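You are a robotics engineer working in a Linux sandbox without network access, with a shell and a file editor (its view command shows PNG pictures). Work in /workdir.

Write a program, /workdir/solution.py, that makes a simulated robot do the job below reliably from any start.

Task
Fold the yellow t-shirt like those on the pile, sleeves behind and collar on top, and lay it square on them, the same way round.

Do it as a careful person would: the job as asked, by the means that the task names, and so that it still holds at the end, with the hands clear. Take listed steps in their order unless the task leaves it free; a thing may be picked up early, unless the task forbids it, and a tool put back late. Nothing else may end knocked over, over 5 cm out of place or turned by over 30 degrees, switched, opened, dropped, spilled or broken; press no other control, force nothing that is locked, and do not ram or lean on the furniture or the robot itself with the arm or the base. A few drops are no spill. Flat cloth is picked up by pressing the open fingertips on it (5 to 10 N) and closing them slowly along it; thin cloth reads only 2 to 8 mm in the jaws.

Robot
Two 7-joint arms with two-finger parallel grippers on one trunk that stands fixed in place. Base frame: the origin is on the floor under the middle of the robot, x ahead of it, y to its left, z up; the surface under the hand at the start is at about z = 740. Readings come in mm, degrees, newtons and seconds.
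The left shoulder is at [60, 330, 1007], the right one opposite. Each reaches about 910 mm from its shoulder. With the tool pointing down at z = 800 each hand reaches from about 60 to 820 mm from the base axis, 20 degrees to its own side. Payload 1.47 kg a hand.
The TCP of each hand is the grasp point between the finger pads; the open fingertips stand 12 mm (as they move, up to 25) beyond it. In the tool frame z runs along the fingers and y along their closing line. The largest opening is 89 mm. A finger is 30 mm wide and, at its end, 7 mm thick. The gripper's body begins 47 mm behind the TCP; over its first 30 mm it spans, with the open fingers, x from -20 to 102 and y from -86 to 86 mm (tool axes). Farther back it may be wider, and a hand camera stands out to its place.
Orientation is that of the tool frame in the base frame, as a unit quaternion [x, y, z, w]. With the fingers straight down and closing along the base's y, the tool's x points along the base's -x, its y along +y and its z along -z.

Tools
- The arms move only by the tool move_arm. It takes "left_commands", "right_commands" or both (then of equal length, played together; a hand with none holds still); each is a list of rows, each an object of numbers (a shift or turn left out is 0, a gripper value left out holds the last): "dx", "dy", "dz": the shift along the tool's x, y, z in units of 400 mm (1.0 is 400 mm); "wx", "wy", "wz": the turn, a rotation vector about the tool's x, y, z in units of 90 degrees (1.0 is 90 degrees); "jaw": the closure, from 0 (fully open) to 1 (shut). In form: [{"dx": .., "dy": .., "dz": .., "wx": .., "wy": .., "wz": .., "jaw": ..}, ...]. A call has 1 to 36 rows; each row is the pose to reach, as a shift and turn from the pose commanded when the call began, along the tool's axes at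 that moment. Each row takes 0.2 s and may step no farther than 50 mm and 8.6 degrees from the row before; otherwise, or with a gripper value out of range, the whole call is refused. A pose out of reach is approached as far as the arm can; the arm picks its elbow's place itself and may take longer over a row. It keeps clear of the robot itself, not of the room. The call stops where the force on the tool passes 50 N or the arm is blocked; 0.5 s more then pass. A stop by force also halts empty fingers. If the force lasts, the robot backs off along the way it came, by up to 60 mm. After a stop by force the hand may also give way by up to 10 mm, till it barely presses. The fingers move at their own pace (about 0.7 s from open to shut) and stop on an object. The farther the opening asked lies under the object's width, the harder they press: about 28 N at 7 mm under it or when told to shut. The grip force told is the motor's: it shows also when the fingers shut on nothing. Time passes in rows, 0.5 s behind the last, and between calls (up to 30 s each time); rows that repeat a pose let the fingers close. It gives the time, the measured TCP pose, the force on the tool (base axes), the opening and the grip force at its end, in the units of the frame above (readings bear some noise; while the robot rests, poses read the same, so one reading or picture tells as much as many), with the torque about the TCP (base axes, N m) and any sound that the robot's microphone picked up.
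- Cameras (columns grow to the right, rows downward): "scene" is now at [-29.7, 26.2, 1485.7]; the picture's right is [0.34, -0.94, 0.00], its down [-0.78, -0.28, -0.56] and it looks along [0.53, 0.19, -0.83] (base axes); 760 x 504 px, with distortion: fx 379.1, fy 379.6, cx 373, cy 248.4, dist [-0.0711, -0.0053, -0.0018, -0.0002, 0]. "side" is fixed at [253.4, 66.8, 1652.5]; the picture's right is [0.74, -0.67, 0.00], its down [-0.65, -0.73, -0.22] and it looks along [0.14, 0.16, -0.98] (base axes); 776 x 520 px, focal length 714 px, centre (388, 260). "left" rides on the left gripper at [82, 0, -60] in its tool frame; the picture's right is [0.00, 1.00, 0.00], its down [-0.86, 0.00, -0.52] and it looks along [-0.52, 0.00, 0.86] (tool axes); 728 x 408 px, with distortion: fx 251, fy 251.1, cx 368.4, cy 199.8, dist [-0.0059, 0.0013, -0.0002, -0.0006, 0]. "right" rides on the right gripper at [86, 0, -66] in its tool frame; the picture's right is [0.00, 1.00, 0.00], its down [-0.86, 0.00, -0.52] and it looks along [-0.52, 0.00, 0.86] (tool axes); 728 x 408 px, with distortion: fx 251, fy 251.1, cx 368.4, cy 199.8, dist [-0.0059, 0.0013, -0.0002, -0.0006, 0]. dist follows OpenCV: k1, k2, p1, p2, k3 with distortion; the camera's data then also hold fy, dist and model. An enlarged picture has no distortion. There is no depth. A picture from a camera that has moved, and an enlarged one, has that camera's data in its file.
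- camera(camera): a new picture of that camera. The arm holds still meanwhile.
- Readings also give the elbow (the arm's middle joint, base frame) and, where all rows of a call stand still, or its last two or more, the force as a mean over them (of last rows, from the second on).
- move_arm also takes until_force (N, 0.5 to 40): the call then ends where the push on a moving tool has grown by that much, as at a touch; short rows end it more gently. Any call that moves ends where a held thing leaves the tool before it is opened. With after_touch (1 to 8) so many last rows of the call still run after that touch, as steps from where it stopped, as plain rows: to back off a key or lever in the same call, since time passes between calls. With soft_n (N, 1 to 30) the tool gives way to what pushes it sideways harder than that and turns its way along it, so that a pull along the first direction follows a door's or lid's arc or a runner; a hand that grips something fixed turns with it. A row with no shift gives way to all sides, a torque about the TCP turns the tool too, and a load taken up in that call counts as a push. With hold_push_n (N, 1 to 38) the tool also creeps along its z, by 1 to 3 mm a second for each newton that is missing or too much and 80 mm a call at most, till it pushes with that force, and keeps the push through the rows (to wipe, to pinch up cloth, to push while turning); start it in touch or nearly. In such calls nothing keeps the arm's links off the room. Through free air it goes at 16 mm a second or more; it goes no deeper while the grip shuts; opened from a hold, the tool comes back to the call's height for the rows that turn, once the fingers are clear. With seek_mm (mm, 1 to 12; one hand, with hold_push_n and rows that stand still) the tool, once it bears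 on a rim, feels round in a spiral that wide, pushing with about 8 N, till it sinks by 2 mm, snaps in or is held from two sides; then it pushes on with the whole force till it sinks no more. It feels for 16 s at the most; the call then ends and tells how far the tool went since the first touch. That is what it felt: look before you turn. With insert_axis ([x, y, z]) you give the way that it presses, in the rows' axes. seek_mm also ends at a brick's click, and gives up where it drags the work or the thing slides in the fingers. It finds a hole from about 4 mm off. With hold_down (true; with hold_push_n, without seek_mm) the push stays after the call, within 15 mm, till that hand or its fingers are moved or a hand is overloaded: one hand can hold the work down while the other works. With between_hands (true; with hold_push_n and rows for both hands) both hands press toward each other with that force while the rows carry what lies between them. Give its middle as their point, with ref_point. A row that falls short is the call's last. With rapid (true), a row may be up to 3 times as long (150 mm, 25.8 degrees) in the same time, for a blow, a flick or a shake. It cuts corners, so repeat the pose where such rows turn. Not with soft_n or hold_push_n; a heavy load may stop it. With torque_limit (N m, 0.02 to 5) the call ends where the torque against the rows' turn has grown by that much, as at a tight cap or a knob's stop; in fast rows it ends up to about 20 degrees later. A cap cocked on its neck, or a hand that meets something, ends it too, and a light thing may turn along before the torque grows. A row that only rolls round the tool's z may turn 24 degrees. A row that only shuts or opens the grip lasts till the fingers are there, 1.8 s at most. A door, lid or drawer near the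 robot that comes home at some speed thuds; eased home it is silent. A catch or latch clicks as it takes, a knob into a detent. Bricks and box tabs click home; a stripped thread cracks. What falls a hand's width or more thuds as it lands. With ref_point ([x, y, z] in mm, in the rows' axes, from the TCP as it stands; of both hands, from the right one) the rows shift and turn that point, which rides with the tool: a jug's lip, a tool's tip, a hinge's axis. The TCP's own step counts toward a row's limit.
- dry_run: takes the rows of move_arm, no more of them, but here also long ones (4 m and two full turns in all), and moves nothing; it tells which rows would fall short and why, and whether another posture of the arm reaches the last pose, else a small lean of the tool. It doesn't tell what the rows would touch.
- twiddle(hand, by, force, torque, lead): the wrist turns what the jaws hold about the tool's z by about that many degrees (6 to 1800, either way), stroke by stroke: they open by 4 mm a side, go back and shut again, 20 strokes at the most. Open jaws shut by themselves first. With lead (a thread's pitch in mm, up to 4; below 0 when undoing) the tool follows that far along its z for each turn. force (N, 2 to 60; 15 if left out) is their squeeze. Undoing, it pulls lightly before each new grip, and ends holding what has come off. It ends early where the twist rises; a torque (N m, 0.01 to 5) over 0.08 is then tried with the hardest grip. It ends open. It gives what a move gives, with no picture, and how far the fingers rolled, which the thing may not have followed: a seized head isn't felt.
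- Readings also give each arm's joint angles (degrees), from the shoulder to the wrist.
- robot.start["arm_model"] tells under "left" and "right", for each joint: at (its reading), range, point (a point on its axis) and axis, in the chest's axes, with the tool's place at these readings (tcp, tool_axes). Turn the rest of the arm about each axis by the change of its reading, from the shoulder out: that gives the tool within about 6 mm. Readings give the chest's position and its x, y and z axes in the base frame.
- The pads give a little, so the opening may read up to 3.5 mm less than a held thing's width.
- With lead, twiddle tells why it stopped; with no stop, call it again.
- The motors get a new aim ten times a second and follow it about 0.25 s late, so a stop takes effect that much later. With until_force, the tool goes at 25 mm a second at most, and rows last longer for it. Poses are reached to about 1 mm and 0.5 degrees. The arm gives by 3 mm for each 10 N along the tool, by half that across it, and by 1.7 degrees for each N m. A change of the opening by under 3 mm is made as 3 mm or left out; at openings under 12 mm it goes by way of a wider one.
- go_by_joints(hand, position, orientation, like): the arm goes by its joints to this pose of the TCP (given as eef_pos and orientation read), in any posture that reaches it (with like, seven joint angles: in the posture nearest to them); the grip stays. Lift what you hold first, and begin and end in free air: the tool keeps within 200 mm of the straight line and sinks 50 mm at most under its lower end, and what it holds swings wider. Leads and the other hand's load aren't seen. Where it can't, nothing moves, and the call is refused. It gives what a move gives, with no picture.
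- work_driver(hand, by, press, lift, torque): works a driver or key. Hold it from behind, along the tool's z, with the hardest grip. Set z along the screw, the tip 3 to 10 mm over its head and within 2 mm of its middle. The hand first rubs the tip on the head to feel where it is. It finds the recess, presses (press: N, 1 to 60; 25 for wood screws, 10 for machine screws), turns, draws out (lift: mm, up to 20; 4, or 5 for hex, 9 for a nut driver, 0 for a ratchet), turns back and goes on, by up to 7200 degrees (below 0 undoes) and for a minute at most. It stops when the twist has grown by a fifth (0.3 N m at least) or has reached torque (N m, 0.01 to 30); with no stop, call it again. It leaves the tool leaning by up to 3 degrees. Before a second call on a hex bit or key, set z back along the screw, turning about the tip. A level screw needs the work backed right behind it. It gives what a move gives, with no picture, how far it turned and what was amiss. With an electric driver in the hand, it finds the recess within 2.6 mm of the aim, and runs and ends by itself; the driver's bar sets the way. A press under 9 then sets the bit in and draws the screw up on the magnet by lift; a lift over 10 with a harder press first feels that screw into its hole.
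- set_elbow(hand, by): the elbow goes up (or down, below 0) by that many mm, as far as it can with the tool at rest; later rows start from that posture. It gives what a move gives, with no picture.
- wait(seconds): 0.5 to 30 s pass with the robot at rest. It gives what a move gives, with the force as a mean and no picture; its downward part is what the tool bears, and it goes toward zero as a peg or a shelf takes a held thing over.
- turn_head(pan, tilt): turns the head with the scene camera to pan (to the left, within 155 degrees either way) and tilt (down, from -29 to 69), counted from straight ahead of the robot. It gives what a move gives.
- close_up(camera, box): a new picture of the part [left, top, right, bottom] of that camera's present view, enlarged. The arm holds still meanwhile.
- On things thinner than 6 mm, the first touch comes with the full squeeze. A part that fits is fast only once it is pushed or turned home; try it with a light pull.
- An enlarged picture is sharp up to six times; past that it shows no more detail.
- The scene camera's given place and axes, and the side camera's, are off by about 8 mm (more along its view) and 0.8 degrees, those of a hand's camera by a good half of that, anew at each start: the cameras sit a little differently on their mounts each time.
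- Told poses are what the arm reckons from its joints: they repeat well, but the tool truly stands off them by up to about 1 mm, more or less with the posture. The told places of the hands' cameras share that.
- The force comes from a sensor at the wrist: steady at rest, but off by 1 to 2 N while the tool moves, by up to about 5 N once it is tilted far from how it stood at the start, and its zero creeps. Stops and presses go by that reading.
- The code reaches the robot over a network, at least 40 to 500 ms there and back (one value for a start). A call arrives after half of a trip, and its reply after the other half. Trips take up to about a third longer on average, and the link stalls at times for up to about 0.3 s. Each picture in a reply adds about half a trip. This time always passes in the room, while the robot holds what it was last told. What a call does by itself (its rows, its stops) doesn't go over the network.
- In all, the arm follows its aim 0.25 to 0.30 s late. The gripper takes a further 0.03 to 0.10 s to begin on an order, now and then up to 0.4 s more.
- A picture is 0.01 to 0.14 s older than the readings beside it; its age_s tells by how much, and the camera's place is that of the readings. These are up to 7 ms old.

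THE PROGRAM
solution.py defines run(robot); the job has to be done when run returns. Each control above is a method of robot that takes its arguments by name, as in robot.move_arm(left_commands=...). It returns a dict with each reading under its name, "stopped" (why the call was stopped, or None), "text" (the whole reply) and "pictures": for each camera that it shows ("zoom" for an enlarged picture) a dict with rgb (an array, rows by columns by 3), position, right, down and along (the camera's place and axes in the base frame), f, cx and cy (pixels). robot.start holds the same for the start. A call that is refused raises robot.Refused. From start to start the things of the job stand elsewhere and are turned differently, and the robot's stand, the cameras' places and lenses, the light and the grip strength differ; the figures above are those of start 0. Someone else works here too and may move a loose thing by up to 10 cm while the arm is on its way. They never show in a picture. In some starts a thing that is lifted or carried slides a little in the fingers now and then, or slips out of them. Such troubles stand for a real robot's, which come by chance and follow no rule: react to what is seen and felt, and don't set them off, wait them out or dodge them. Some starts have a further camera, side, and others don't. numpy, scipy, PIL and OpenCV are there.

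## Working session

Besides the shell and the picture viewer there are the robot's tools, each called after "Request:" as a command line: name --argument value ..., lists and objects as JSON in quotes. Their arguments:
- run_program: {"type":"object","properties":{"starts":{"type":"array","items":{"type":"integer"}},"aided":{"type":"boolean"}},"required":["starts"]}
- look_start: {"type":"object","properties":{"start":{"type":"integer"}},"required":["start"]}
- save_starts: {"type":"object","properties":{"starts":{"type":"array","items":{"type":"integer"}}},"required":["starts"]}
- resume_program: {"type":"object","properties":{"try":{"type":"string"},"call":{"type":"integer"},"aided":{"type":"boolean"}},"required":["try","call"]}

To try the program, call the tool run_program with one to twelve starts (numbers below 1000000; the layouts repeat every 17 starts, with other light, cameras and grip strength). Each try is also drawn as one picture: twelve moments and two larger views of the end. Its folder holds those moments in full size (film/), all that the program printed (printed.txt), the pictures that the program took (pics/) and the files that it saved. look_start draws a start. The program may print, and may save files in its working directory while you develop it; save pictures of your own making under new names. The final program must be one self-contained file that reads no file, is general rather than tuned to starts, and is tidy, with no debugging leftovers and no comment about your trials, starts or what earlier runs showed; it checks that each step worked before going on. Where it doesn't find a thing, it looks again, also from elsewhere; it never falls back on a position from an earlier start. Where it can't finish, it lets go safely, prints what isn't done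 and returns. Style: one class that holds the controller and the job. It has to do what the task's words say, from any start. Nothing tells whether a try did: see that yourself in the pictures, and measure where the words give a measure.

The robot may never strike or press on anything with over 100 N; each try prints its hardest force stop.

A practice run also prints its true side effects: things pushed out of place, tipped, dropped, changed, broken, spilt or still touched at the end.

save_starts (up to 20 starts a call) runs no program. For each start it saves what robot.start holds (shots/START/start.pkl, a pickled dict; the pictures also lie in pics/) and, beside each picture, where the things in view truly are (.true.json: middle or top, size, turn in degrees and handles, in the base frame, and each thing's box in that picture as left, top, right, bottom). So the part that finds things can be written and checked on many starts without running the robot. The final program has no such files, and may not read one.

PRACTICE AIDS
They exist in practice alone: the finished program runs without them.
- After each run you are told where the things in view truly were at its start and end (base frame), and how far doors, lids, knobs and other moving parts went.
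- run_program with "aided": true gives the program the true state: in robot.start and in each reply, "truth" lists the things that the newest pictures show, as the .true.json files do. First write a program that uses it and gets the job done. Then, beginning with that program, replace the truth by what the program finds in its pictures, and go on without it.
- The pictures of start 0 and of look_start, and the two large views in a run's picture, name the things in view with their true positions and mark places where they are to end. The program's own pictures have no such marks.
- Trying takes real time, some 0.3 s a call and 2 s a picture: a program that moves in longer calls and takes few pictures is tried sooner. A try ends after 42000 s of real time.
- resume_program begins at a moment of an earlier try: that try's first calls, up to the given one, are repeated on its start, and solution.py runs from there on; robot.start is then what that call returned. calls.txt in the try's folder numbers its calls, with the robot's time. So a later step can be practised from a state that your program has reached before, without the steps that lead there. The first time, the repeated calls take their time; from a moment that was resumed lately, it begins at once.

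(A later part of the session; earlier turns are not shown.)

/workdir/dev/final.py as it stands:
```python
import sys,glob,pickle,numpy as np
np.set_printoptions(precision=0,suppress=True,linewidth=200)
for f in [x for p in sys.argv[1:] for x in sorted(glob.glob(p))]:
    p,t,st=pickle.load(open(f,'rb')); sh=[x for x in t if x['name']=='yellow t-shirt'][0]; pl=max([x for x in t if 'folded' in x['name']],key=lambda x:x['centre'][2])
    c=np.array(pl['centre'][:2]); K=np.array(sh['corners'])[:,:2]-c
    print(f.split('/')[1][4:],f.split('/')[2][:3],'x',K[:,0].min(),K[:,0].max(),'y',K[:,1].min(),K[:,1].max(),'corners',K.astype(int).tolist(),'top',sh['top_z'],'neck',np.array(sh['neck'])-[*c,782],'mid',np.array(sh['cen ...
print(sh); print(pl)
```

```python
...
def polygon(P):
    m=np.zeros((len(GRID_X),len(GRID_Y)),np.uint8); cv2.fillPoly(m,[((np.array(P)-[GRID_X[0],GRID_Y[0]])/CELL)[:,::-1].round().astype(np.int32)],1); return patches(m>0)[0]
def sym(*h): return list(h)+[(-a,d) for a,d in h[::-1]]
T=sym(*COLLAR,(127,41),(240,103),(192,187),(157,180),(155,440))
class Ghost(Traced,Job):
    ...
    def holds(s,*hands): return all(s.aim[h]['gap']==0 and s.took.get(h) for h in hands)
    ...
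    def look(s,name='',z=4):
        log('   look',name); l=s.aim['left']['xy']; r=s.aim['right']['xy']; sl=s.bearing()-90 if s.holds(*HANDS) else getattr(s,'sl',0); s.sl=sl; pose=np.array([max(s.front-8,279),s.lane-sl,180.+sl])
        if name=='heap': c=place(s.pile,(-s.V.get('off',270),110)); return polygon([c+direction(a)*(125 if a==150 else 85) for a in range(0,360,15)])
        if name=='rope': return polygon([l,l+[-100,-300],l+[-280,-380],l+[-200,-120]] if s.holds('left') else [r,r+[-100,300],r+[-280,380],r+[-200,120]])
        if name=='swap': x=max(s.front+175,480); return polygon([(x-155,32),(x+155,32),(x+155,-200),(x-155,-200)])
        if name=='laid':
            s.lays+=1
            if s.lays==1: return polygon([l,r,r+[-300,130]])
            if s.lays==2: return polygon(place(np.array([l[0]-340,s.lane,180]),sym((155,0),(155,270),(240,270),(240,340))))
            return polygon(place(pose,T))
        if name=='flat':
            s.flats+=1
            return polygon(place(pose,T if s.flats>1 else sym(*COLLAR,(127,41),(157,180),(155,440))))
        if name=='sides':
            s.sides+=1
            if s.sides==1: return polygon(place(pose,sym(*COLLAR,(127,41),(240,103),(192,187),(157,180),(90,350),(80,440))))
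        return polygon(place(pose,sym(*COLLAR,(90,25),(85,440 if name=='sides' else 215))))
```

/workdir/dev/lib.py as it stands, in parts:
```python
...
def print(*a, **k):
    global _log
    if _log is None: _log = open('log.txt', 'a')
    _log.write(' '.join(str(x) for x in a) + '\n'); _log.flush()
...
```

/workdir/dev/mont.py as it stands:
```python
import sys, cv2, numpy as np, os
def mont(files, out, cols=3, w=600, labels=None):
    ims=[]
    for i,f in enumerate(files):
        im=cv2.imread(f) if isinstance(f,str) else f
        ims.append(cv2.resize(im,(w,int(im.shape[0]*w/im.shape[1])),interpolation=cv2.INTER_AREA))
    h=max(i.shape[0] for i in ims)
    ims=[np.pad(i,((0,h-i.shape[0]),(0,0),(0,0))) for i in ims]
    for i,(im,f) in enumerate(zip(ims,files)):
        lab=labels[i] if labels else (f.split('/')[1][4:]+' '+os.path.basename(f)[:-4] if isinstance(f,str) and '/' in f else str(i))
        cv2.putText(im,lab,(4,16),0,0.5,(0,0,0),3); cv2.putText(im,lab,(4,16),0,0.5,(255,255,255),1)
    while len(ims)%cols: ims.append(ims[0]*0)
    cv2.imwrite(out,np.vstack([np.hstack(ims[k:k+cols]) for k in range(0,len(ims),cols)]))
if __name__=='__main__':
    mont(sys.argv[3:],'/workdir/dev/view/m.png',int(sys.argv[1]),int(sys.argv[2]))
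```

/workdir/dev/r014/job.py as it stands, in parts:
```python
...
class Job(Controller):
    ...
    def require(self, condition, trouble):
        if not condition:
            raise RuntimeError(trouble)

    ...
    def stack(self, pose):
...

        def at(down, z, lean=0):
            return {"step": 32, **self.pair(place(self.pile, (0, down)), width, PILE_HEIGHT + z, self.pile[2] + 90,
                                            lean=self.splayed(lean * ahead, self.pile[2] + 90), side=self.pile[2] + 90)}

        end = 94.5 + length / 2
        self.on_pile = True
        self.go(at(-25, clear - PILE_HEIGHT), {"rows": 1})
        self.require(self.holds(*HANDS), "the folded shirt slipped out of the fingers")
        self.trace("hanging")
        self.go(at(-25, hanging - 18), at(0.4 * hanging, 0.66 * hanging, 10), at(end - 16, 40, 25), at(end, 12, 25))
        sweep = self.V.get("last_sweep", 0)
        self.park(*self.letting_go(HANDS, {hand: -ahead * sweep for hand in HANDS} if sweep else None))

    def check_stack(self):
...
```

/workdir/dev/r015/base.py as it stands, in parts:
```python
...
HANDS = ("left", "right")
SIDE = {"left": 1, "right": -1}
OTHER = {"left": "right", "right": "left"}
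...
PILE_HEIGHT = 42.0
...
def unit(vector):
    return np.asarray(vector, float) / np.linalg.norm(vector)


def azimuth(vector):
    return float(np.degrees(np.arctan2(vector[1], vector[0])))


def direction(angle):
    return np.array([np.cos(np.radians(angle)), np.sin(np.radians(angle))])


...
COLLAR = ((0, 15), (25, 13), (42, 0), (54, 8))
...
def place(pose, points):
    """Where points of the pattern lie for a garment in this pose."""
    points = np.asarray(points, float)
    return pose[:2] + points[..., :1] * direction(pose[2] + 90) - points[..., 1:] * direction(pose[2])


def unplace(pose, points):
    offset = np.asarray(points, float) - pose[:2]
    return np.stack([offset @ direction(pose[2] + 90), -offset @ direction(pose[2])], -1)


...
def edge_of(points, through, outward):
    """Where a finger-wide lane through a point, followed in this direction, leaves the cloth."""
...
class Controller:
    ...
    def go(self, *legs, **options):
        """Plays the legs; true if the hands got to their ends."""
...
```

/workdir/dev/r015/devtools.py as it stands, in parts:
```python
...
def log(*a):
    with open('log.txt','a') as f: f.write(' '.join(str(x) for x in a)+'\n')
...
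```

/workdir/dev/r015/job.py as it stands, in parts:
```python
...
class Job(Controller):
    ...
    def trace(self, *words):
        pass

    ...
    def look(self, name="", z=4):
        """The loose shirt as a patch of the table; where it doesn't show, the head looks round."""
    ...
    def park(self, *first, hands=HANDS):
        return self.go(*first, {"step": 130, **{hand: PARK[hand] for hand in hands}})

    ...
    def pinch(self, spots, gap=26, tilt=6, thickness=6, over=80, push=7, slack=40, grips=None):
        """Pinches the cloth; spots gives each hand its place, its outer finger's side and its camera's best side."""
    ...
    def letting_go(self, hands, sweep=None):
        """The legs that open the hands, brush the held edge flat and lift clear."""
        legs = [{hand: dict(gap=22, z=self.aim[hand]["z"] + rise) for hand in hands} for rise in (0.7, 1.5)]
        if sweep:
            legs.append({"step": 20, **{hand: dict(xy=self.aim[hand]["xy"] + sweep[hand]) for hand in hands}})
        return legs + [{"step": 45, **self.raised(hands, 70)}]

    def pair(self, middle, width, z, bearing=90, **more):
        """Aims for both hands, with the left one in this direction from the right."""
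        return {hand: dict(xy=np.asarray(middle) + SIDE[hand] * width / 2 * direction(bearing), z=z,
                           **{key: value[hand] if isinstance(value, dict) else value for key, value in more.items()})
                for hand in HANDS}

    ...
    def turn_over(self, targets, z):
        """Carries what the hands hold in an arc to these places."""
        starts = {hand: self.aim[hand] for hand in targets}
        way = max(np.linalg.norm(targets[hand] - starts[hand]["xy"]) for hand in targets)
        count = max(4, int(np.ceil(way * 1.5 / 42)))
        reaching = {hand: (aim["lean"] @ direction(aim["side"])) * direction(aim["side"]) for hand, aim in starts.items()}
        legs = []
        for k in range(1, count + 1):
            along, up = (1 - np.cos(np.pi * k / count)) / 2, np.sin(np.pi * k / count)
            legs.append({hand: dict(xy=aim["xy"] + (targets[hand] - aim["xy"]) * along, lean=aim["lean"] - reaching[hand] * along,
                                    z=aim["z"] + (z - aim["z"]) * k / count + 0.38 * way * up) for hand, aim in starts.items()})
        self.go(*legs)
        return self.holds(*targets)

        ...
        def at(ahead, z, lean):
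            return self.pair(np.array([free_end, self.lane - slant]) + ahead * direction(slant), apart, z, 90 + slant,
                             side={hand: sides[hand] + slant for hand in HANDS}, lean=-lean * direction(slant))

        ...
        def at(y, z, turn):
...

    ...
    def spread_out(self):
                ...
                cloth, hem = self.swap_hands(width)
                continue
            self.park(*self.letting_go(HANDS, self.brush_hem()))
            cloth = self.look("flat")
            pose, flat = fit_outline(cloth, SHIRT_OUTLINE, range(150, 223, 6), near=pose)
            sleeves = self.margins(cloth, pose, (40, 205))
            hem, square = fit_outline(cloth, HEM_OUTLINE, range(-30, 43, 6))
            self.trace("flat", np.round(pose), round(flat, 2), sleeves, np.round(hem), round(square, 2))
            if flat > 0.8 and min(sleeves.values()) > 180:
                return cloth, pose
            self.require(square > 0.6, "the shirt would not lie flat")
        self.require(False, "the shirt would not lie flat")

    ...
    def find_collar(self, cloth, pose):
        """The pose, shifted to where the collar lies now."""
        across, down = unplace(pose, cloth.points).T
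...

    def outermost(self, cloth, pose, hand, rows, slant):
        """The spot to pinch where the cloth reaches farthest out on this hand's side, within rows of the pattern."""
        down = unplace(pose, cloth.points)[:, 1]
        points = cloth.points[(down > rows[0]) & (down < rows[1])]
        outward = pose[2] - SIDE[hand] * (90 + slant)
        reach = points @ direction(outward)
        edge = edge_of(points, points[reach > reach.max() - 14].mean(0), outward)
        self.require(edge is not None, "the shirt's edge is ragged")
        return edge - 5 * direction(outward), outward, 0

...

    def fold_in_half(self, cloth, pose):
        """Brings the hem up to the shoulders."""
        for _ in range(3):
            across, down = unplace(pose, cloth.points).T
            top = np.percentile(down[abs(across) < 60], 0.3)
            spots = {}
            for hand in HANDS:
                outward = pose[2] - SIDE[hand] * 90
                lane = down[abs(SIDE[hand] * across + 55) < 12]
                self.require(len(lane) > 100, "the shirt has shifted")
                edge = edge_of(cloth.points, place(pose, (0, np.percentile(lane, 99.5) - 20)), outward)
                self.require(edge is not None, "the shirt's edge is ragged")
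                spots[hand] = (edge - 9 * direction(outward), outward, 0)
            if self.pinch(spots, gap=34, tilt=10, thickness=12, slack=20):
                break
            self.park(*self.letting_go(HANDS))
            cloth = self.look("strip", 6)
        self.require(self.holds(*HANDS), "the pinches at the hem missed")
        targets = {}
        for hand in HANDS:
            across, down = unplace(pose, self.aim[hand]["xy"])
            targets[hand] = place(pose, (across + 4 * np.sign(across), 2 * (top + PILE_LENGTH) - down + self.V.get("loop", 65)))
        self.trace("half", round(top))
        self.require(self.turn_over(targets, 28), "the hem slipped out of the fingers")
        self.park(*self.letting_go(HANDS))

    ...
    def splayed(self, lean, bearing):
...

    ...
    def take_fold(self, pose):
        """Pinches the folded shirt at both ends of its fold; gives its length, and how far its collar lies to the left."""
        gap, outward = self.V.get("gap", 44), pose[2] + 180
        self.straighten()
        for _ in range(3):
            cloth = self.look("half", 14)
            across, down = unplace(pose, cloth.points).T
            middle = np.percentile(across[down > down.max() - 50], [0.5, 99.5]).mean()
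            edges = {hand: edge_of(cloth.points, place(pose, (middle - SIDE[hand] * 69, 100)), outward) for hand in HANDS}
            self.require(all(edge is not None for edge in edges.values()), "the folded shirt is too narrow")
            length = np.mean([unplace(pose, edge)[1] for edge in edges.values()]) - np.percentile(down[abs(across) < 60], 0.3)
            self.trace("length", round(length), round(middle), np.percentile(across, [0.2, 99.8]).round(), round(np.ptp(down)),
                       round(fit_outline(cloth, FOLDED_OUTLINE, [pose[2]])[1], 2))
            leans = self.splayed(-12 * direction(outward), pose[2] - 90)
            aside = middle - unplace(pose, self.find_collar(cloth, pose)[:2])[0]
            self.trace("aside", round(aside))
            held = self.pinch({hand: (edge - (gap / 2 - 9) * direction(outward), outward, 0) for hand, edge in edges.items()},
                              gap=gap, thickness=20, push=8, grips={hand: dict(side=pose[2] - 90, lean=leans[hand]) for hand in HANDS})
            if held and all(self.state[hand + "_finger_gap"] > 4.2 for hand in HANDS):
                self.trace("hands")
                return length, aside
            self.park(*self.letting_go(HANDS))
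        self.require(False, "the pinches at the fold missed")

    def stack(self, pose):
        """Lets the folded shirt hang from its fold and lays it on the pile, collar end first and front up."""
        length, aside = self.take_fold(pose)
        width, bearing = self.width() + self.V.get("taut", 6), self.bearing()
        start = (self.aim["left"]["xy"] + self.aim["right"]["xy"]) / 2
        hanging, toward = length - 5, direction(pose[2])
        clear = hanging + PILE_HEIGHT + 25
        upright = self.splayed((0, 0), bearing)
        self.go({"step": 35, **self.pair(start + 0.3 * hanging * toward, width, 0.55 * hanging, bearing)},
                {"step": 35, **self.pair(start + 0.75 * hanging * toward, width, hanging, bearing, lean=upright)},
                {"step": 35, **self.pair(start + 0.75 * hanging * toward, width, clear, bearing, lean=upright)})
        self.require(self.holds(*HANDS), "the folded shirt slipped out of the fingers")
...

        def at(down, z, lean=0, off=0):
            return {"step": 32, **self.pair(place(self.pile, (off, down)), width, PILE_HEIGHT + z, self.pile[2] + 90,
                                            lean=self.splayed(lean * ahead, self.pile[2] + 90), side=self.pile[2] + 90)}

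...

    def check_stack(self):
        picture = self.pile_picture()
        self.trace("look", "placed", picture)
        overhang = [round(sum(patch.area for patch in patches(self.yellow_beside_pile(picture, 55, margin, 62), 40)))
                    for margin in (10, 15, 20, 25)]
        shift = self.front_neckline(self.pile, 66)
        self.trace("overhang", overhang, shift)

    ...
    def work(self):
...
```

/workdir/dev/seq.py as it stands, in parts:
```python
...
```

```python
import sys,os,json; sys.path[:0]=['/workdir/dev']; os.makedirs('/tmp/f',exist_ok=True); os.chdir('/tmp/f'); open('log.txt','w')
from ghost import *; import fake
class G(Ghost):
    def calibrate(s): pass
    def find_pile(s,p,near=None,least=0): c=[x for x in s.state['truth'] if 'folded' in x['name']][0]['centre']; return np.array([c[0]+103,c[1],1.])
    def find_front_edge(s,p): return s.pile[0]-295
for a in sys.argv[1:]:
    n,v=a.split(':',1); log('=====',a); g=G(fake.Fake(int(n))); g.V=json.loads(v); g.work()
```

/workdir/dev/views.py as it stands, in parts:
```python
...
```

View /workdir/dev/view/m.png

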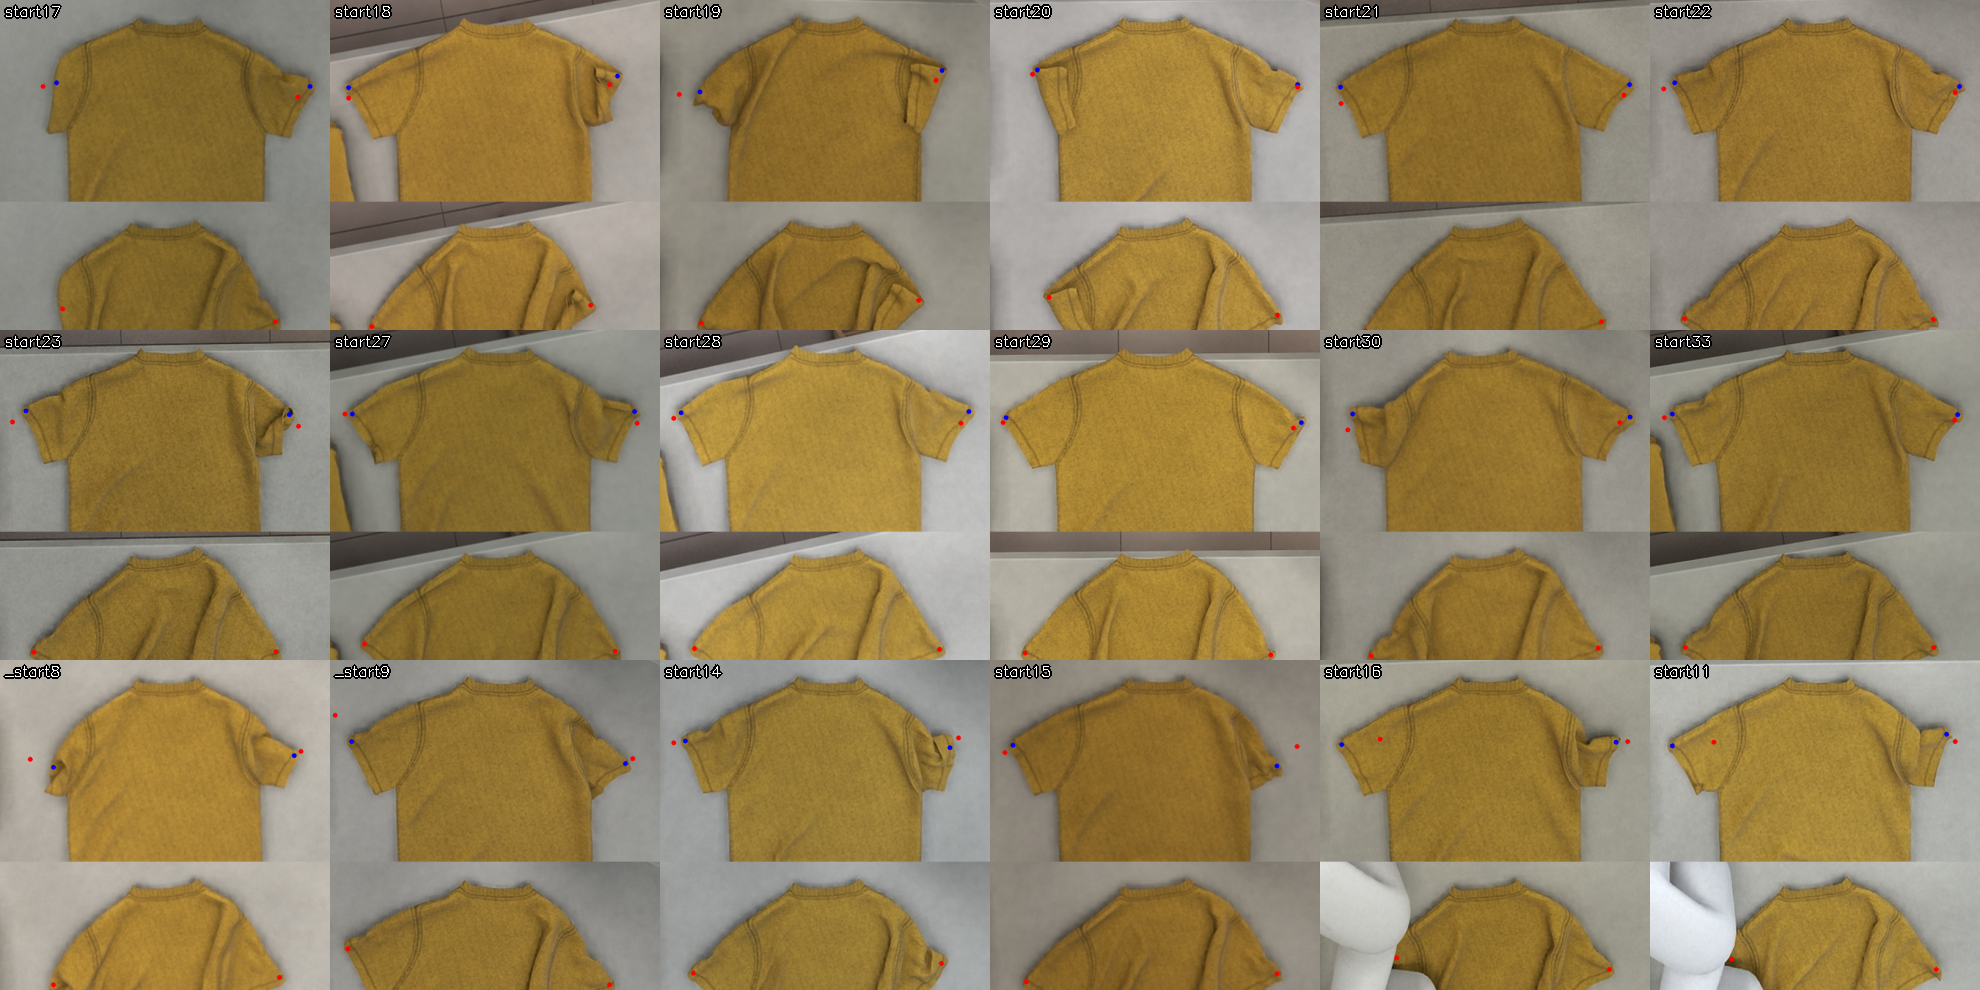

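```bash
cd /workdir; python3 - <<'E'
p='dev/job.py'; s=open(p).read()
a=s.index('    def outermost('); b=s.index('    def fold_in_half(')
s=s[:a]+'''    def outermost(self, cloth, pose, side, rows, slant=0):
        """The spot to pinch where the cloth reaches farthest out on one side, within rows of the pattern."""
        down = unplace(pose, cloth.points)[:, 1]
        points = cloth.points[(down > rows[0]) & (down < rows[1])]
        self.require(len(points) > 100, "the shirt has shifted")
        outward = pose[2] - SIDE[side] * (90 + slant)
        reach = points @ direction(outward)
        edge = edge_of(points, points[reach > reach.max() - 14].mean(0), outward)
        self.require(edge is not None, "the shirt's edge is ragged")
        return edge - 5 * direction(outward)

    def edge_move(self, cloth, pose, side, part, order):
        """The spot, outward direction, target and height for folding in a part."""
        sign = -SIDE[side]
        if part == "hem":
            spot = self.outermost(cloth, pose, side, (340, 470) if order == "sleeve" else (365, 400) if order == "hem" else (385, 415))
            across, down = unplace(pose, spot) * [sign, 1]
            across, down = (150, 428) if order == "sleeve" else (max(across, 145), down)
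            fold_at, slant, z = self.V.get("hem_at", 74), 0, 10
        else:
            spot = self.outermost(cloth, pose, side, (40, 225), 3 if order == "hem" else -15)
            across, down = unplace(pose, spot) * [sign, 1]
            if order == "hem":
                arm = np.array([across, down]) - COLLAR[-1]
                across, down = COLLAR[-1] + np.linalg.norm(arm) * direction(azimuth(arm) - 18)
            else:
                across = min(across + 10, 235)
            fold_at, slant, z = self.V.get("sleeve_at", 87), 25 if order == "hem" else 10, 12 if side == "left" else 17
        target = (sign * (2 * fold_at + 22 - (6 if side == "right" else 0) - across), down)
        self.trace("move", side, part, unplace(pose, spot).round(), np.round(target))
        return SimpleNamespace(spot=spot, outward=pose[2] + sign * (90 + slant), target=place(pose, target), z=z)

    def fold_sides(self, cloth, pose):
        """Folds the sides onto the back."""
        order, now = self.V.get("order", "hem"), pose
        rows = dict(hem=(365, 400) if order == "hem" else (340, 470), sleeve=(40, 225))
        if order == "both":
            for side in HANDS:
                for attempt in range(4):
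                    parts = [part for part in rows if self.margins(cloth, now, rows[part])[side] > 125]
                    if not parts:
                        break
                    self.require(attempt < 3, "the sides would not stay folded")
                    moves = {hand: self.edge_move(cloth, now, side, part, order)
                             for hand, part in zip((side, OTHER[side]), parts)}
                    held = self.pinch({hand: (m.spot, m.outward, 0 if hand == side else -60 * SIDE[hand]) for hand, m in moves.items()},
                                      slack=70)
                    held = held and self.turn_over({hand: m.target for hand, m in moves.items()}, {hand: m.z for hand, m in moves.items()})
                    sweep = dict.fromkeys(moves, self.V.get("sweep", 25) * SIDE[side] * direction(pose[2] + 90)) if held else None
                    self.park(*self.letting_go(list(moves), sweep))
                    cloth = self.look("sides", 6)
                    now = self.find_collar(cloth, pose)
                    self.trace("collar", unplace(pose, now[:2]).round())
            return cloth
        for part in ("hem", "sleeve") if order == "hem" else ("sleeve", "hem"):
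            for attempt in range(4):
                margins = self.margins(cloth, now, rows[part])
                self.trace("margins", part, margins)
                moves = {hand: self.edge_move(cloth, now, hand, part, order) for hand in HANDS
                         if margins[hand] > (125 if attempt else 100)}
                if not moves:
                    break
                self.require(attempt < 3, "the sides would not stay folded")
                self.pinch({hand: (m.spot, m.outward, 0) for hand, m in moves.items()})
                for hand, m in moves.items():
                    folded = self.holds(hand) and self.turn_over({hand: m.target}, {hand: m.z})
                    sweep = {hand: self.V.get("sweep", 25) * SIDE[hand] * direction(pose[2] + 90)} if folded else None
                    self.park(*self.letting_go([hand], sweep), hands=[hand])
                cloth = self.look("sides", 6)
                now = self.find_collar(cloth, pose)
                self.trace("collar", unplace(pose, now[:2]).round())
        return cloth

'''+s[b:]
s=s.replace('''z=aim["z"] + (z - aim["z"]) * k / count + 0.38 * way * up) for hand, aim in starts.items()})''',
 '''z=aim["z"] + (z[hand] - aim["z"]) * k / count + 0.38 * ways[hand] * up)
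                         for hand, aim in starts.items()})''')
s=s.replace('''        way = max(np.linalg.norm(targets[hand] - starts[hand]["xy"]) for hand in targets)
        count = max(4, int(np.ceil(way * 1.5 / 42)))''','''        ways = {hand: np.linalg.norm(targets[hand] - starts[hand]["xy"]) for hand in targets}
        count = max(4, int(np.ceil(max(ways.values()) * 1.5 / 42)))''')
s=s.replace('self.turn_over(targets, 28)','self.turn_over(targets, dict.fromkeys(HANDS, 28))')
s=s.replace('''            aside = middle - unplace(pose, self.find_collar(cloth, pose)[:2])[0]
''','''            aside = (self.find_collar(cloth, pose)[:2] - (edges["left"] + edges["right"]) / 2) @ unit(edges["left"] - edges["right"])
''')
a=s.index('        def at(down, z, lean=0, off=0):'); b=s.index('    def check_stack(')
s=s[:a]+'''        def at(down, z, lean=0):
            return {"step": 32, **self.pair(place(self.pile, (off, down)), width, PILE_HEIGHT + z, self.pile[2] + 90,
                                            lean=self.splayed(lean * ahead, self.pile[2] + 90), side=self.pile[2] + 90)}

        end, off, lean = 91 + length / 2, -np.clip(aside + 7, -24, 24) / 2, 18
        self.on_pile = True
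        self.go(at(-25, clear - PILE_HEIGHT), {"rows": 1})
        self.require(self.holds(*HANDS), "the folded shirt slipped out of the fingers")
        self.trace("hanging")
        self.go(at(-25, hanging - 18), at(0.4 * hanging, 0.66 * hanging, 0.4 * lean), at(end - 16, 40, lean), at(end, 12, lean))
        self.park(*self.letting_go(HANDS, dict.fromkeys(HANDS, -16 * ahead)))

'''+s[b:]
s=s.replace('self.V.get("taut", 6)','9').replace('min(sleeves.values()) > 180','min(sleeves.values()) > 165').replace('if flat > 0.8 and min','if flat > 0.72 and min')
open(p,'w').write(s)
p='dev/ghost.py'; s=open(p).read()
s=s.replace('''            if s.sides==1: return polygon(place(pose,sym(*COLLAR,(127,41),(240,103),(192,187),(157,180),(90,350),(80,440))))''',
'''            o=s.V.get('order','hem')
            if s.sides==1 and o=='hem': return polygon(place(pose,sym(*COLLAR,(120,55),(205,160),(140,215),(120,200),(90,350),(80,440))))
            if s.sides==1 and o=='sleeve': return polygon(place(pose,sym(*COLLAR,(90,25),(90,250),(150,415),(90,440))))
            if s.sides==1: return polygon(place(pose,T[:len(T)//2]+[(-85,440),(-90,25),(-54,8),(-42,0),(-25,13)]))''')
open(p,'w').write(s)
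E
python3 dev/t_ghost.py '10:{"order":"both"}' '0:{"order":"both"}' '7:{"order":"both"}' '1:{"order":"both"}' '10:{"order":"sleeve"}' '7:{"order":"sleeve"}' '1:{"order":"hem"}'; grep -E "=====|SHORT|REFUSED|TROUBLE|move " /tmp/f/log.txt | cut -c1-200; grep -nE "q \[" /tmp/f/log.txt | awk -F'q \\[' '{split($2,a,", "); if (a[6]<14 && a[6]>-14) print}' | cut -c1-170 | head -40; grep -A14 -m1 "move right hem" /tmp/f/log.txt | cut -c1-150
```

```text
===== 10:{"order":"both"}
   move left hem [-151.  400.] [-19. 400.]
   move left sleeve [-232.  105.] [ 39. 105.]
   move right hem [153. 400.] [ 11. 400.]
   move right sleeve [233. 105.] [-45. 105.]
===== 0:{"order":"both"}
   move left hem [-150.  400.] [-20. 400.]
   move left sleeve [-233.  106.] [ 39. 106.]
   move right hem [150. 400.] [ 14. 400.]
   move right sleeve [233. 107.] [-45. 107.]
===== 7:{"order":"both"}
   move left hem [-151.  400.] [-19. 400.]
   move left sleeve [-233.  105.] [ 39. 105.]
   move right hem [150. 400.] [ 14. 400.]
   move right sleeve [232. 107.] [-45. 107.]
===== 1:{"order":"both"}
   move left hem [-151.  400.] [-19. 400.]
   move left sleeve [-232.  106.] [ 39. 106.]
   move right hem [153. 400.] [ 11. 400.]
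   move right sleeve [233. 105.] [-45. 105.]
===== 10:{"order":"sleeve"}
   move left sleeve [-232.  105.] [ 39. 105.]
   move right sleeve [232. 105.] [-45. 105.]
   move left hem [-142.  405.] [-20 428]
   move right hem [145. 405.] [ 14 428]
===== 7:{"order":"sleeve"}
   move left sleeve [-233.  105.] [ 39. 105.]
   move right sleeve [233. 107.] [-45. 107.]
   move left hem [-146.  406.] [-20 428]
   move right hem [140. 404.] [ 14 428]
===== 1:{"order":"hem"}
   move left hem [-151.  382.] [-19. 382.]
   move right hem [152. 383.] [ 12. 383.]
   move left sleeve [-196.  159.] [ 40. 108.]
   move right sleeve [199. 160.] [-49. 108.]
851:      l [447.1 281.8  57.8] F [0.0, 0.0, 0.0] gap 2 0.1 q [10, -7, 0, 160, 39, 10, 63]
1517:      l [447.1 281.8  57.8] F [0.0, 0.0, 0.0] gap 2 0.1 q [10, -7, 0, 160, 39, 10, 63]
   move right hem [153. 400.] [ 11. 400.]
   move right sleeve [233. 105.] [-45. 105.]
   pinch {'right': (array([ 814., -183.]), 372, array([18., 10.])), 'left': (array([ 542., -322.]), 332, array([ 38., -13.]))}
#49 move_arm rows 9 wall 0/4 t=105.0
      l [ 542.4 -322.1   19.1] F [0.0, 0.0, 0.0] gap 26.000000000000004 0.1 q [58, 65, 0, 59, -50, 32, 68]
      r [ 813.9 -182.7   15.3] F [0.0, 0.0, 0.0] gap 26.000000000000004 0.1 q [10, 59, 0, 65, 11, 37, -10]
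#50 move_arm rows 9 wall 0/4 t=107.6
      l [ 543.  -322.4   17.8] F [0.0, 0.0, 0.0] gap 2 0.1 q [58, 65, 0, 59, -50, 32, 68]
      r [ 814.5 -182.5   13.9] F [0.0, 0.0, 0.0] gap 2 0.1 q [10, 59, 0, 65, 11, 37, -10]
#51 wait rows 0 wall 0/4 t=107.6
   pinched {'right': (9.0, 2), 'left': (9.0, 2)}
#52 move_arm rows 10 wall 0/4 t=110.4
      l [484.4 -50.5  17.5] F [0.0, 0.0, 0.0] gap 2 0.1 q [44, 34, 0, 102, -8, 46, 22]
      r [784.4 -43.9  15.1] F [0.0, 0.0, 0.0] gap 2 0.1 q [20, 62, 0, 61, 10, 38, 1]
#53 move_arm rows 12 wall 0/5 t=113.6
```

```bash
cd /workdir; mkdir -p dev/r016; cp dev/{base,job,devtools}.py dev/r016; cat > solution.py <<'E'
import sys; sys.path.insert(0,'/workdir/dev/r016')
import traceback, os
from devtools import *
B,S,H=[dict(order=o) for o in('both','sleeve','hem')]
VAR={44:B,41:dict(B,sweep=12),36:dict(B,hem_at=80),34:dict(B,hem_at=80,sweep=12),45:S,38:dict(S,sweep=12),47:dict(S,hem_at=80),42:dict(S,hem_at=80,sweep=12),
     50:H,35:dict(H,sweep=12),43:dict(H,hem_at=80),48:dict(H,hem_at=80,sweep=12)}
class X(Traced,Job):
    hand_pics=False
def run(robot):
    g=X(robot); n=int(os.getcwd().split('start')[-1]); g.V=dict(VAR[n],until=130); log('VAR',g.V)
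    try: g.work()
    except Exception: log(traceback.format_exc())
E
```

```text
(no output)
```

Request:
run_program --starts '[44,41,36,34,45,38,47,42,50,35,43,48]' --aided true

```text
start 44: the program ran to its end; ended at 168 s after 74 calls; force stops 0; side effects: none; picture: runs/016_start44/film.png
truly, at the start (base frame, mm): yellow t-shirt middle [599.0, -4.0, 770.0], its own corners (two of the hem, then the upper outer ends) [[571.0, -22.0, 751.0], [597.0, -22.0, 741.0], [673.0, -76.0, 741.0], [556.0, 90.0, 742.0]], the middle of its top edge [640.0, 22.0, 742.0], 22% lying open; folded yellow t-shirt middle [592.0, 266.0, 771.0], turned -89.0 degrees; folded yellow t-shirt middle [602.0, 270.0, 750.0], turned -91.0 degrees
truly, at the end (base frame, mm): yellow t-shirt middle [578.0, 270.0, 794.0], its own corners (two of the hem, then the upper outer ends) [[682.0, 370.0, 768.0], [675.0, 156.0, 792.0], [585.0, 295.0, 787.0], [640.0, 256.0, 791.0]], the middle of its top edge [693.0, 269.0, 783.0], 31% lying open; folded yellow t-shirt middle [592.0, 266.0, 771.0], turned -89.0 degrees; folded yellow t-shirt middle [602.0, 270.0, 750.0], turned -91.0 degrees

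start 41: the program ran to its end; ended at 137 s after 66 calls; force stops 0; side effects: none; picture: runs/016_start41/film.png
truly, at the start (base frame, mm): yellow t-shirt middle [386.0, -69.0, 770.0], its own corners (two of the hem, then the upper outer ends) [[361.0, -91.0, 751.0], [387.0, -87.0, 741.0], [470.0, -129.0, 741.0], [329.0, 17.0, 742.0]], the middle of its top edge [423.0, -37.0, 742.0], 22% lying open; folded yellow t-shirt middle [392.0, 215.0, 771.0], turned -89.0 degrees; folded yellow t-shirt middle [402.0, 220.0, 750.0], turned -91.0 degrees
truly, at the end (base frame, mm): yellow t-shirt middle [374.0, 212.0, 797.0], its own corners (two of the hem, then the upper outer ends) [[486.0, 241.0, 789.0], [493.0, 167.0, 791.0], [327.0, 187.0, 795.0], [349.0, 219.0, 798.0]], the middle of its top edge [487.0, 228.0, 797.0], 25% lying open; folded yellow t-shirt middle [392.0, 215.0, 771.0], turned -89.0 degrees; folded yellow t-shirt middle [402.0, 220.0, 750.0], turned -91.0 degrees

start 36: the program ran to its end; ended at 158 s after 76 calls; force stops 0; side effects: none; picture: runs/016_start36/film.png
truly, at the start (base frame, mm): yellow t-shirt middle [517.0, -100.0, 770.0], its own corners (two of the hem, then the upper outer ends) [[485.0, -109.0, 751.0], [509.0, -117.0, 741.0], [564.0, -193.0, 741.0], [506.0, 2.0, 742.0]], the middle of its top edge [564.0, -89.0, 742.0], 22% lying open; folded yellow t-shirt middle [442.0, 215.0, 771.0], turned -89.0 degrees; folded yellow t-shirt middle [452.0, 220.0, 750.0], turned -91.0 degrees
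truly, at the end (base frame, mm): yellow t-shirt middle [433.0, 220.0, 795.0], its own corners (two of the hem, then the upper outer ends) [[537.0, 287.0, 787.0], [530.0, 181.0, 786.0], [455.0, 262.0, 789.0], [464.0, 163.0, 805.0]], the middle of its top edge [548.0, 221.0, 784.0], 26% lying open; folded yellow t-shirt middle [442.0, 215.0, 771.0], turned -89.0 degrees; folded yellow t-shirt middle [452.0, 220.0, 750.0], turned -91.0 degrees

start 34: the program ran to its end; ended at 143 s after 77 calls; force stops 0; side effects: none; picture: runs/016_start34/film.png
truly, at the start (base frame, mm): yellow t-shirt middle [432.0, 152.0, 770.0], its own corners (two of the hem, then the upper outer ends) [[400.0, 146.0, 751.0], [424.0, 137.0, 741.0], [473.0, 57.0, 741.0], [430.0, 255.0, 742.0]], the middle of its top edge [481.0, 160.0, 742.0], 22% lying open; folded yellow t-shirt middle [392.0, 465.0, 771.0], turned -89.0 degrees; folded yellow t-shirt middle [402.0, 470.0, 750.0], turned -91.0 degrees
truly, at the end (base frame, mm): yellow t-shirt middle [383.0, 455.0, 797.0], its own corners (two of the hem, then the upper outer ends) [[494.0, 509.0, 789.0], [477.0, 399.0, 789.0], [389.0, 498.0, 791.0], [381.0, 453.0, 799.0]], the middle of its top edge [497.0, 469.0, 785.0], 26% lying open; folded yellow t-shirt middle [392.0, 465.0, 771.0], turned -89.0 degrees; folded yellow t-shirt middle [402.0, 470.0, 750.0], turned -91.0 degrees

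start 45: the program ran to its end; ended at 137 s after 69 calls; force stops 0; side effects: none; picture: runs/016_start45/film.png
truly, at the start (base frame, mm): yellow t-shirt middle [589.0, -5.0, 770.0], its own corners (two of the hem, then the upper outer ends) [[556.0, -9.0, 751.0], [579.0, -20.0, 741.0], [623.0, -103.0, 741.0], [593.0, 98.0, 742.0]], the middle of its top edge [638.0, 0.0, 742.0], 22% lying open; folded yellow t-shirt middle [592.0, 266.0, 771.0], turned -89.0 degrees; folded yellow t-shirt middle [602.0, 270.0, 750.0], turned -91.0 degrees
truly, at the end (base frame, mm): yellow t-shirt middle [577.0, 257.0, 795.0], its own corners (two of the hem, then the upper outer ends) [[669.0, 344.0, 789.0], [681.0, 197.0, 790.0], [625.0, 284.0, 787.0], [604.0, 224.0, 808.0]], the middle of its top edge [686.0, 266.0, 788.0], 27% lying open; folded yellow t-shirt middle [592.0, 266.0, 771.0], turned -89.0 degrees; folded yellow t-shirt middle [602.0, 270.0, 750.0], turned -91.0 degrees

start 38: the program ran to its end; ended at 137 s after 72 calls; force stops 0; side effects: none; picture: runs/016_start38/film.png
truly, at the start (base frame, mm): yellow t-shirt middle [602.0, -45.0, 770.0], its own corners (two of the hem, then the upper outer ends) [[569.0, -47.0, 751.0], [591.0, -60.0, 741.0], [628.0, -146.0, 741.0], [615.0, 57.0, 742.0]], the middle of its top edge [651.0, -45.0, 742.0], 22% lying open; folded yellow t-shirt middle [492.0, 266.0, 771.0], turned -89.0 degrees; folded yellow t-shirt middle [502.0, 270.0, 750.0], turned -91.0 degrees
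truly, at the end (base frame, mm): yellow t-shirt middle [475.0, 256.0, 795.0], its own corners (two of the hem, then the upper outer ends) [[573.0, 304.0, 801.0], [575.0, 155.0, 768.0], [479.0, 305.0, 795.0], [514.0, 234.0, 794.0]], the middle of its top edge [586.0, 270.0, 790.0], 28% lying open; folded yellow t-shirt middle [492.0, 266.0, 771.0], turned -89.0 degrees; folded yellow t-shirt middle [502.0, 270.0, 750.0], turned -91.0 degrees

start 47: the program ran to its end; ended at 147 s after 72 calls; force stops 0; side effects: none; picture: runs/016_start47/film.png
truly, at the start (base frame, mm): yellow t-shirt middle [519.0, -68.0, 770.0], its own corners (two of the hem, then the upper outer ends) [[486.0, -77.0, 751.0], [511.0, -85.0, 741.0], [564.0, -161.0, 741.0], [510.0, 34.0, 742.0]], the middle of its top edge [566.0, -58.0, 742.0], 22% lying open; folded yellow t-shirt middle [392.0, 215.0, 771.0], turned -89.0 degrees; folded yellow t-shirt middle [402.0, 220.0, 750.0], turned -91.0 degrees
truly, at the end (base frame, mm): yellow t-shirt middle [369.0, 214.0, 797.0], its own corners (two of the hem, then the upper outer ends) [[450.0, 268.0, 793.0], [461.0, 158.0, 797.0], [347.0, 176.0, 791.0], [378.0, 207.0, 794.0]], the middle of its top edge [489.0, 212.0, 783.0], 30% lying open; folded yellow t-shirt middle [392.0, 215.0, 771.0], turned -89.0 degrees; folded yellow t-shirt middle [402.0, 220.0, 750.0], turned -91.0 degrees

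start 42: the program ran to its end; ended at 157 s after 71 calls; force stops 0; side effects: none; picture: runs/016_start42/film.png
truly, at the start (base frame, mm): yellow t-shirt middle [533.0, 65.0, 770.0], its own corners (two of the hem, then the upper outer ends) [[502.0, 56.0, 751.0], [526.0, 48.0, 741.0], [582.0, -27.0, 741.0], [522.0, 167.0, 742.0]], the middle of its top edge [581.0, 76.0, 742.0], 22% lying open; folded yellow t-shirt middle [442.0, 365.0, 771.0], turned -89.0 degrees; folded yellow t-shirt middle [452.0, 369.0, 750.0], turned -91.0 degrees
truly, at the end (base frame, mm): yellow t-shirt middle [423.0, 359.0, 797.0], its own corners (two of the hem, then the upper outer ends) [[516.0, 397.0, 802.0], [504.0, 309.0, 788.0], [377.0, 274.0, 797.0], [455.0, 336.0, 811.0]], the middle of its top edge [536.0, 383.0, 787.0], 27% lying open; folded yellow t-shirt middle [442.0, 365.0, 771.0], turned -89.0 degrees; folded yellow t-shirt middle [452.0, 369.0, 750.0], turned -91.0 degrees

start 50: the program ran to its end; ended at 148 s after 70 calls; force stops 0; side effects: none; picture: runs/016_start50/film.png
truly, at the start (base frame, mm): yellow t-shirt middle [582.0, -29.0, 770.0], its own corners (two of the hem, then the upper outer ends) [[549.0, -31.0, 751.0], [572.0, -44.0, 741.0], [610.0, -129.0, 741.0], [592.0, 73.0, 742.0]], the middle of its top edge [631.0, -27.0, 742.0], 22% lying open; folded yellow t-shirt middle [592.0, 266.0, 771.0], turned -89.0 degrees; folded yellow t-shirt middle [602.0, 270.0, 750.0], turned -91.0 degrees
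truly, at the end (base frame, mm): yellow t-shirt middle [585.0, 266.0, 796.0], its own corners (two of the hem, then the upper outer ends) [[700.0, 342.0, 785.0], [679.0, 227.0, 808.0], [594.0, 311.0, 790.0], [642.0, 224.0, 810.0]], the middle of its top edge [687.0, 256.0, 803.0], 27% lying open; folded yellow t-shirt middle [592.0, 266.0, 771.0], turned -89.0 degrees; folded yellow t-shirt middle [602.0, 270.0, 750.0], turned -91.0 degrees

start 35: the program ran to its end; ended at 136 s after 73 calls; force stops 0; side effects: none; picture: runs/016_start35/film.png
truly, at the start (base frame, mm): yellow t-shirt middle [574.0, -35.0, 770.0], its own corners (two of the hem, then the upper outer ends) [[542.0, -43.0, 751.0], [566.0, -52.0, 741.0], [617.0, -130.0, 741.0], [569.0, 67.0, 742.0]], the middle of its top edge [623.0, -26.0, 742.0], 22% lying open; folded yellow t-shirt middle [542.0, 216.0, 771.0], turned -89.0 degrees; folded yellow t-shirt middle [552.0, 220.0, 750.0], turned -91.0 degrees
truly, at the end (base frame, mm): yellow t-shirt middle [531.0, 213.0, 795.0], its own corners (two of the hem, then the upper outer ends) [[627.0, 264.0, 789.0], [622.0, 157.0, 784.0], [573.0, 283.0, 801.0], [580.0, 172.0, 809.0]], the middle of its top edge [650.0, 216.0, 783.0], 28% lying open; folded yellow t-shirt middle [542.0, 216.0, 771.0], turned -89.0 degrees; folded yellow t-shirt middle [552.0, 220.0, 750.0], turned -91.0 degrees

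start 43: the program ran to its end; ended at 130 s after 71 calls; force stops 0; side effects: none; picture: runs/016_start43/film.png
truly, at the start (base frame, mm): yellow t-shirt middle [515.0, -92.0, 770.0], its own corners (two of the hem, then the upper outer ends) [[486.0, -109.0, 751.0], [512.0, -110.0, 741.0], [584.0, -169.0, 741.0], [478.0, 4.0, 742.0]], the middle of its top edge [558.0, -69.0, 742.0], 22% lying open; folded yellow t-shirt middle [442.0, 215.0, 771.0], turned -89.0 degrees; folded yellow t-shirt middle [452.0, 220.0, 750.0], turned -91.0 degrees
truly, at the end (base frame, mm): yellow t-shirt middle [425.0, 221.0, 797.0], its own corners (two of the hem, then the upper outer ends) [[517.0, 248.0, 803.0], [523.0, 177.0, 793.0], [432.0, 302.0, 782.0], [467.0, 183.0, 816.0]], the middle of its top edge [535.0, 254.0, 787.0], 25% lying open; folded yellow t-shirt middle [442.0, 215.0, 771.0], turned -89.0 degrees; folded yellow t-shirt middle [452.0, 220.0, 750.0], turned -91.0 degrees

start 48: the program ran to its end; ended at 161 s after 76 calls; force stops 0; side effects: none; picture: runs/016_start48/film.png
truly, at the start (base frame, mm): yellow t-shirt middle [392.0, -28.0, 770.0], its own corners (two of the hem, then the upper outer ends) [[360.0, -38.0, 751.0], [384.0, -45.0, 741.0], [441.0, -119.0, 741.0], [379.0, 74.0, 742.0]], the middle of its top edge [439.0, -16.0, 742.0], 22% lying open; folded yellow t-shirt middle [392.0, 265.0, 771.0], turned -89.0 degrees; folded yellow t-shirt middle [402.0, 270.0, 750.0], turned -91.0 degrees
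truly, at the end (base frame, mm): yellow t-shirt middle [381.0, 266.0, 795.0], its own corners (two of the hem, then the upper outer ends) [[487.0, 302.0, 783.0], [492.0, 190.0, 789.0], [395.0, 324.0, 796.0], [415.0, 222.0, 794.0]], the middle of its top edge [493.0, 279.0, 791.0], 27% lying open; folded yellow t-shirt middle [392.0, 265.0, 771.0], turned -89.0 degrees; folded yellow t-shirt middle [402.0, 270.0, 750.0], turned -91.0 degrees
```

```bash
cd /workdir; cat > dev/summ.py <<'E'
import sys,glob,re
for d in [x for p in sys.argv[1:] for x in sorted(glob.glob(p))]:
    L=open(d+'/log.txt').read().split('\n'); out=[]
    for l in L:
        l=l.strip()
        if l.startswith('VAR'): out.append(re.sub(r"[{}' ]|until.*",'',l[3:]))
        elif re.match('TROUBLE|length|aside|overhang|NOT THERE|Traceback|check|packet',l) or 'leant' in l or 'blocked' in l or 'held thing' in l: out.append(re.sub(r'\s+',' ',l)[:70])
        elif l.startswith('flat ['): out.append('sl '+'/'.join(re.findall(r": (\d+)",l)))
    print(d.split('start')[-1],' | '.join(out))
E
python3 dev/summ.py 'runs/016_*'; python3 dev/seq.py 6 320 runs/016_start{44,41,36,34,45,38} ; cp dev/view/m.png dev/view/m1.png;  python3 dev/seq.py 6 320 runs/016_start{47,42,50,35,43,48}; python3 dev/final.py 'runs/016_*/v*placed.pkl' | cut -c1-200 | head -12
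```

```text
34 order:both,hem_at:80,sweep:12, | sl 185/161 | sl 187/205 | length 205 7 [-79. 93.] 214 0.86 | aside 19 | overhang [0, 0, 0, 0] [ 12 -11]
35 order:hem,sweep:12, | sl 232/230 | length 217 3 [-89. 89.] 226 0.81 | aside 9 | overhang [0, 0, 0, 0] [ 0 -16]
36 order:both,hem_at:80, | sl 183/199 | sl 230/228 | length 204 -9 [-91. 74.] 210 0.6 | aside -4 | overhang [0, 0, 0, 0] [12 -6]
38 order:sleeve,sweep:12, | sl 224/212 | length 208 8 [-94. 106.] 220 0.72 | aside 15 | overhang [560, 120, 0, 0] [14 0]
41 order:both,sweep:12, | sl 186/189 | length 203 0 [-84. 92.] 212 0.74 | aside 15 | overhang [0, 0, 0, 0] [20 7]
42 order:sleeve,hem_at:80,sweep:12, | sl 232/174 | length 206 3 [-93. 90.] 219 0.76 | aside 34 | overhang [0, 0, 0, 0] [24 -1]
43 order:hem,hem_at:80, | sl 228/233 | length 208 10 [-80. 96.] 218 0.74 | aside 20 | overhang [0, 0, 0, 0] [36 2]
44 order:both, | sl 234/166 | NOT THERE | length 201 8 [-94. 117.] 211 0.7 | aside 4 | overhang [1712, 700, 108, 0] [8 9]
45 order:sleeve, | sl 208/205 | length 208 -12 [-103. 100.] 233 0.7 | aside 20 | overhang [0, 0, 0, 0] [ 8 13]
47 order:sleeve,hem_at:80, | sl 189/167 | length 211 -10 [-109. 94.] 224 0.56 | aside -3 | overhang [184, 0, 0, 0] [ 2 -3]
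48 order:hem,hem_at:80,sweep:12, | sl 226/209 | #43 move_arm rows 5 wall 116/1825 t=83.8 STOP stopped in row 4 (left h | NOT THERE | length 203 3 [-83. 89.] 210 0.86 | aside 5 | NOT THERE | overhang [0, 0, 0, 0] [20 6]
50 order:hem, | sl 236/231 | length 200 2 [-88. 85.] 208 0.81 | aside -1 | overhang [0, 0, 0, 0] [2 7]
start34 v20 x -108.0 110.0 y -99.0 82.0 corners [[-108, 61], [-103, -99], [110, -74], [95, 82]] top 817.0 neck [105.   4.   3.] mid [ -9. -10.  15.]
start35 v16 x -111.0 102.0 y -87.0 97.0 corners [[-107, 78], [-111, -78], [102, -87], [90, 97]] top 819.0 neck [108.   0.   1.] mid [-11.  -3.  13.]
start36 v19 x -108.0 120.0 y -72.0 87.0 corners [[-108, 79], [-103, -72], [120, -48], [101, 87]] top 815.0 neck [106.   6.   2.] mid [-9.  5. 13.]
start38 v16 x -111.0 83.0 y -111.0 90.0 corners [[-108, 74], [-111, -97], [83, -111], [77, 90]] top 815.0 neck [94.  4.  8.] mid [-17. -10.  13.]
start41 v16 x -109.0 97.0 y -80.0 68.0 corners [[-109, 68], [-104, -80], [89, -78], [97, 68]] top 825.0 neck [95. 13. 15.] mid [-18.  -3.  15.]
start42 v16 x -110.0 101.0 y -90.0 101.0 corners [[-106, 78], [-110, -90], [101, -53], [74, 101]] top 821.0 neck [94. 18.  5.] mid [-19.  -6.  15.]
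start43 v16 x -111.0 116.0 y -80.0 95.0 corners [[-111, 66], [-96, -80], [116, -9], [89, 95]] top 825.0 neck [93. 39.  5.] mid [-17.   6.  15.]
start44 v17 x -107.0 90.0 y -115.0 104.0 corners [[-106, -87], [90, -115], [90, 104], [-107, 85]] top 816.0 neck [101.   3.   1.] mid [-14.   4.  12.]
start45 v16 x -107.0 86.0 y -99.0 96.0 corners [[-107, 84], [-106, -89], [86, -99], [81, 96]] top 816.0 neck [94.  0.  6.] mid [-15.  -9.  13.]
start47 v16 x -107.0 88.0 y -92.0 110.0 corners [[-106, -92], [88, -81], [86, 74], [-107, 110]] top 824.0 neck [97. -3.  1.] mid [-23.  -1.  15.]
start48 v17 x -104.0 97.0 y -85.0 90.0 corners [[-104, 80], [-101, -83], [97, -85], [80, 90]] top 820.0 neck [101.  14.   9.] mid [-11.   1.  13.]
start50 v16 x -101.0 105.0 y -89.0 97.0 corners [[-101, 70], [-98, -89], [105, -61], [104, 97]] top 825.0 neck [ 95. -10.  21.] mid [-7.  0. 14.]
```

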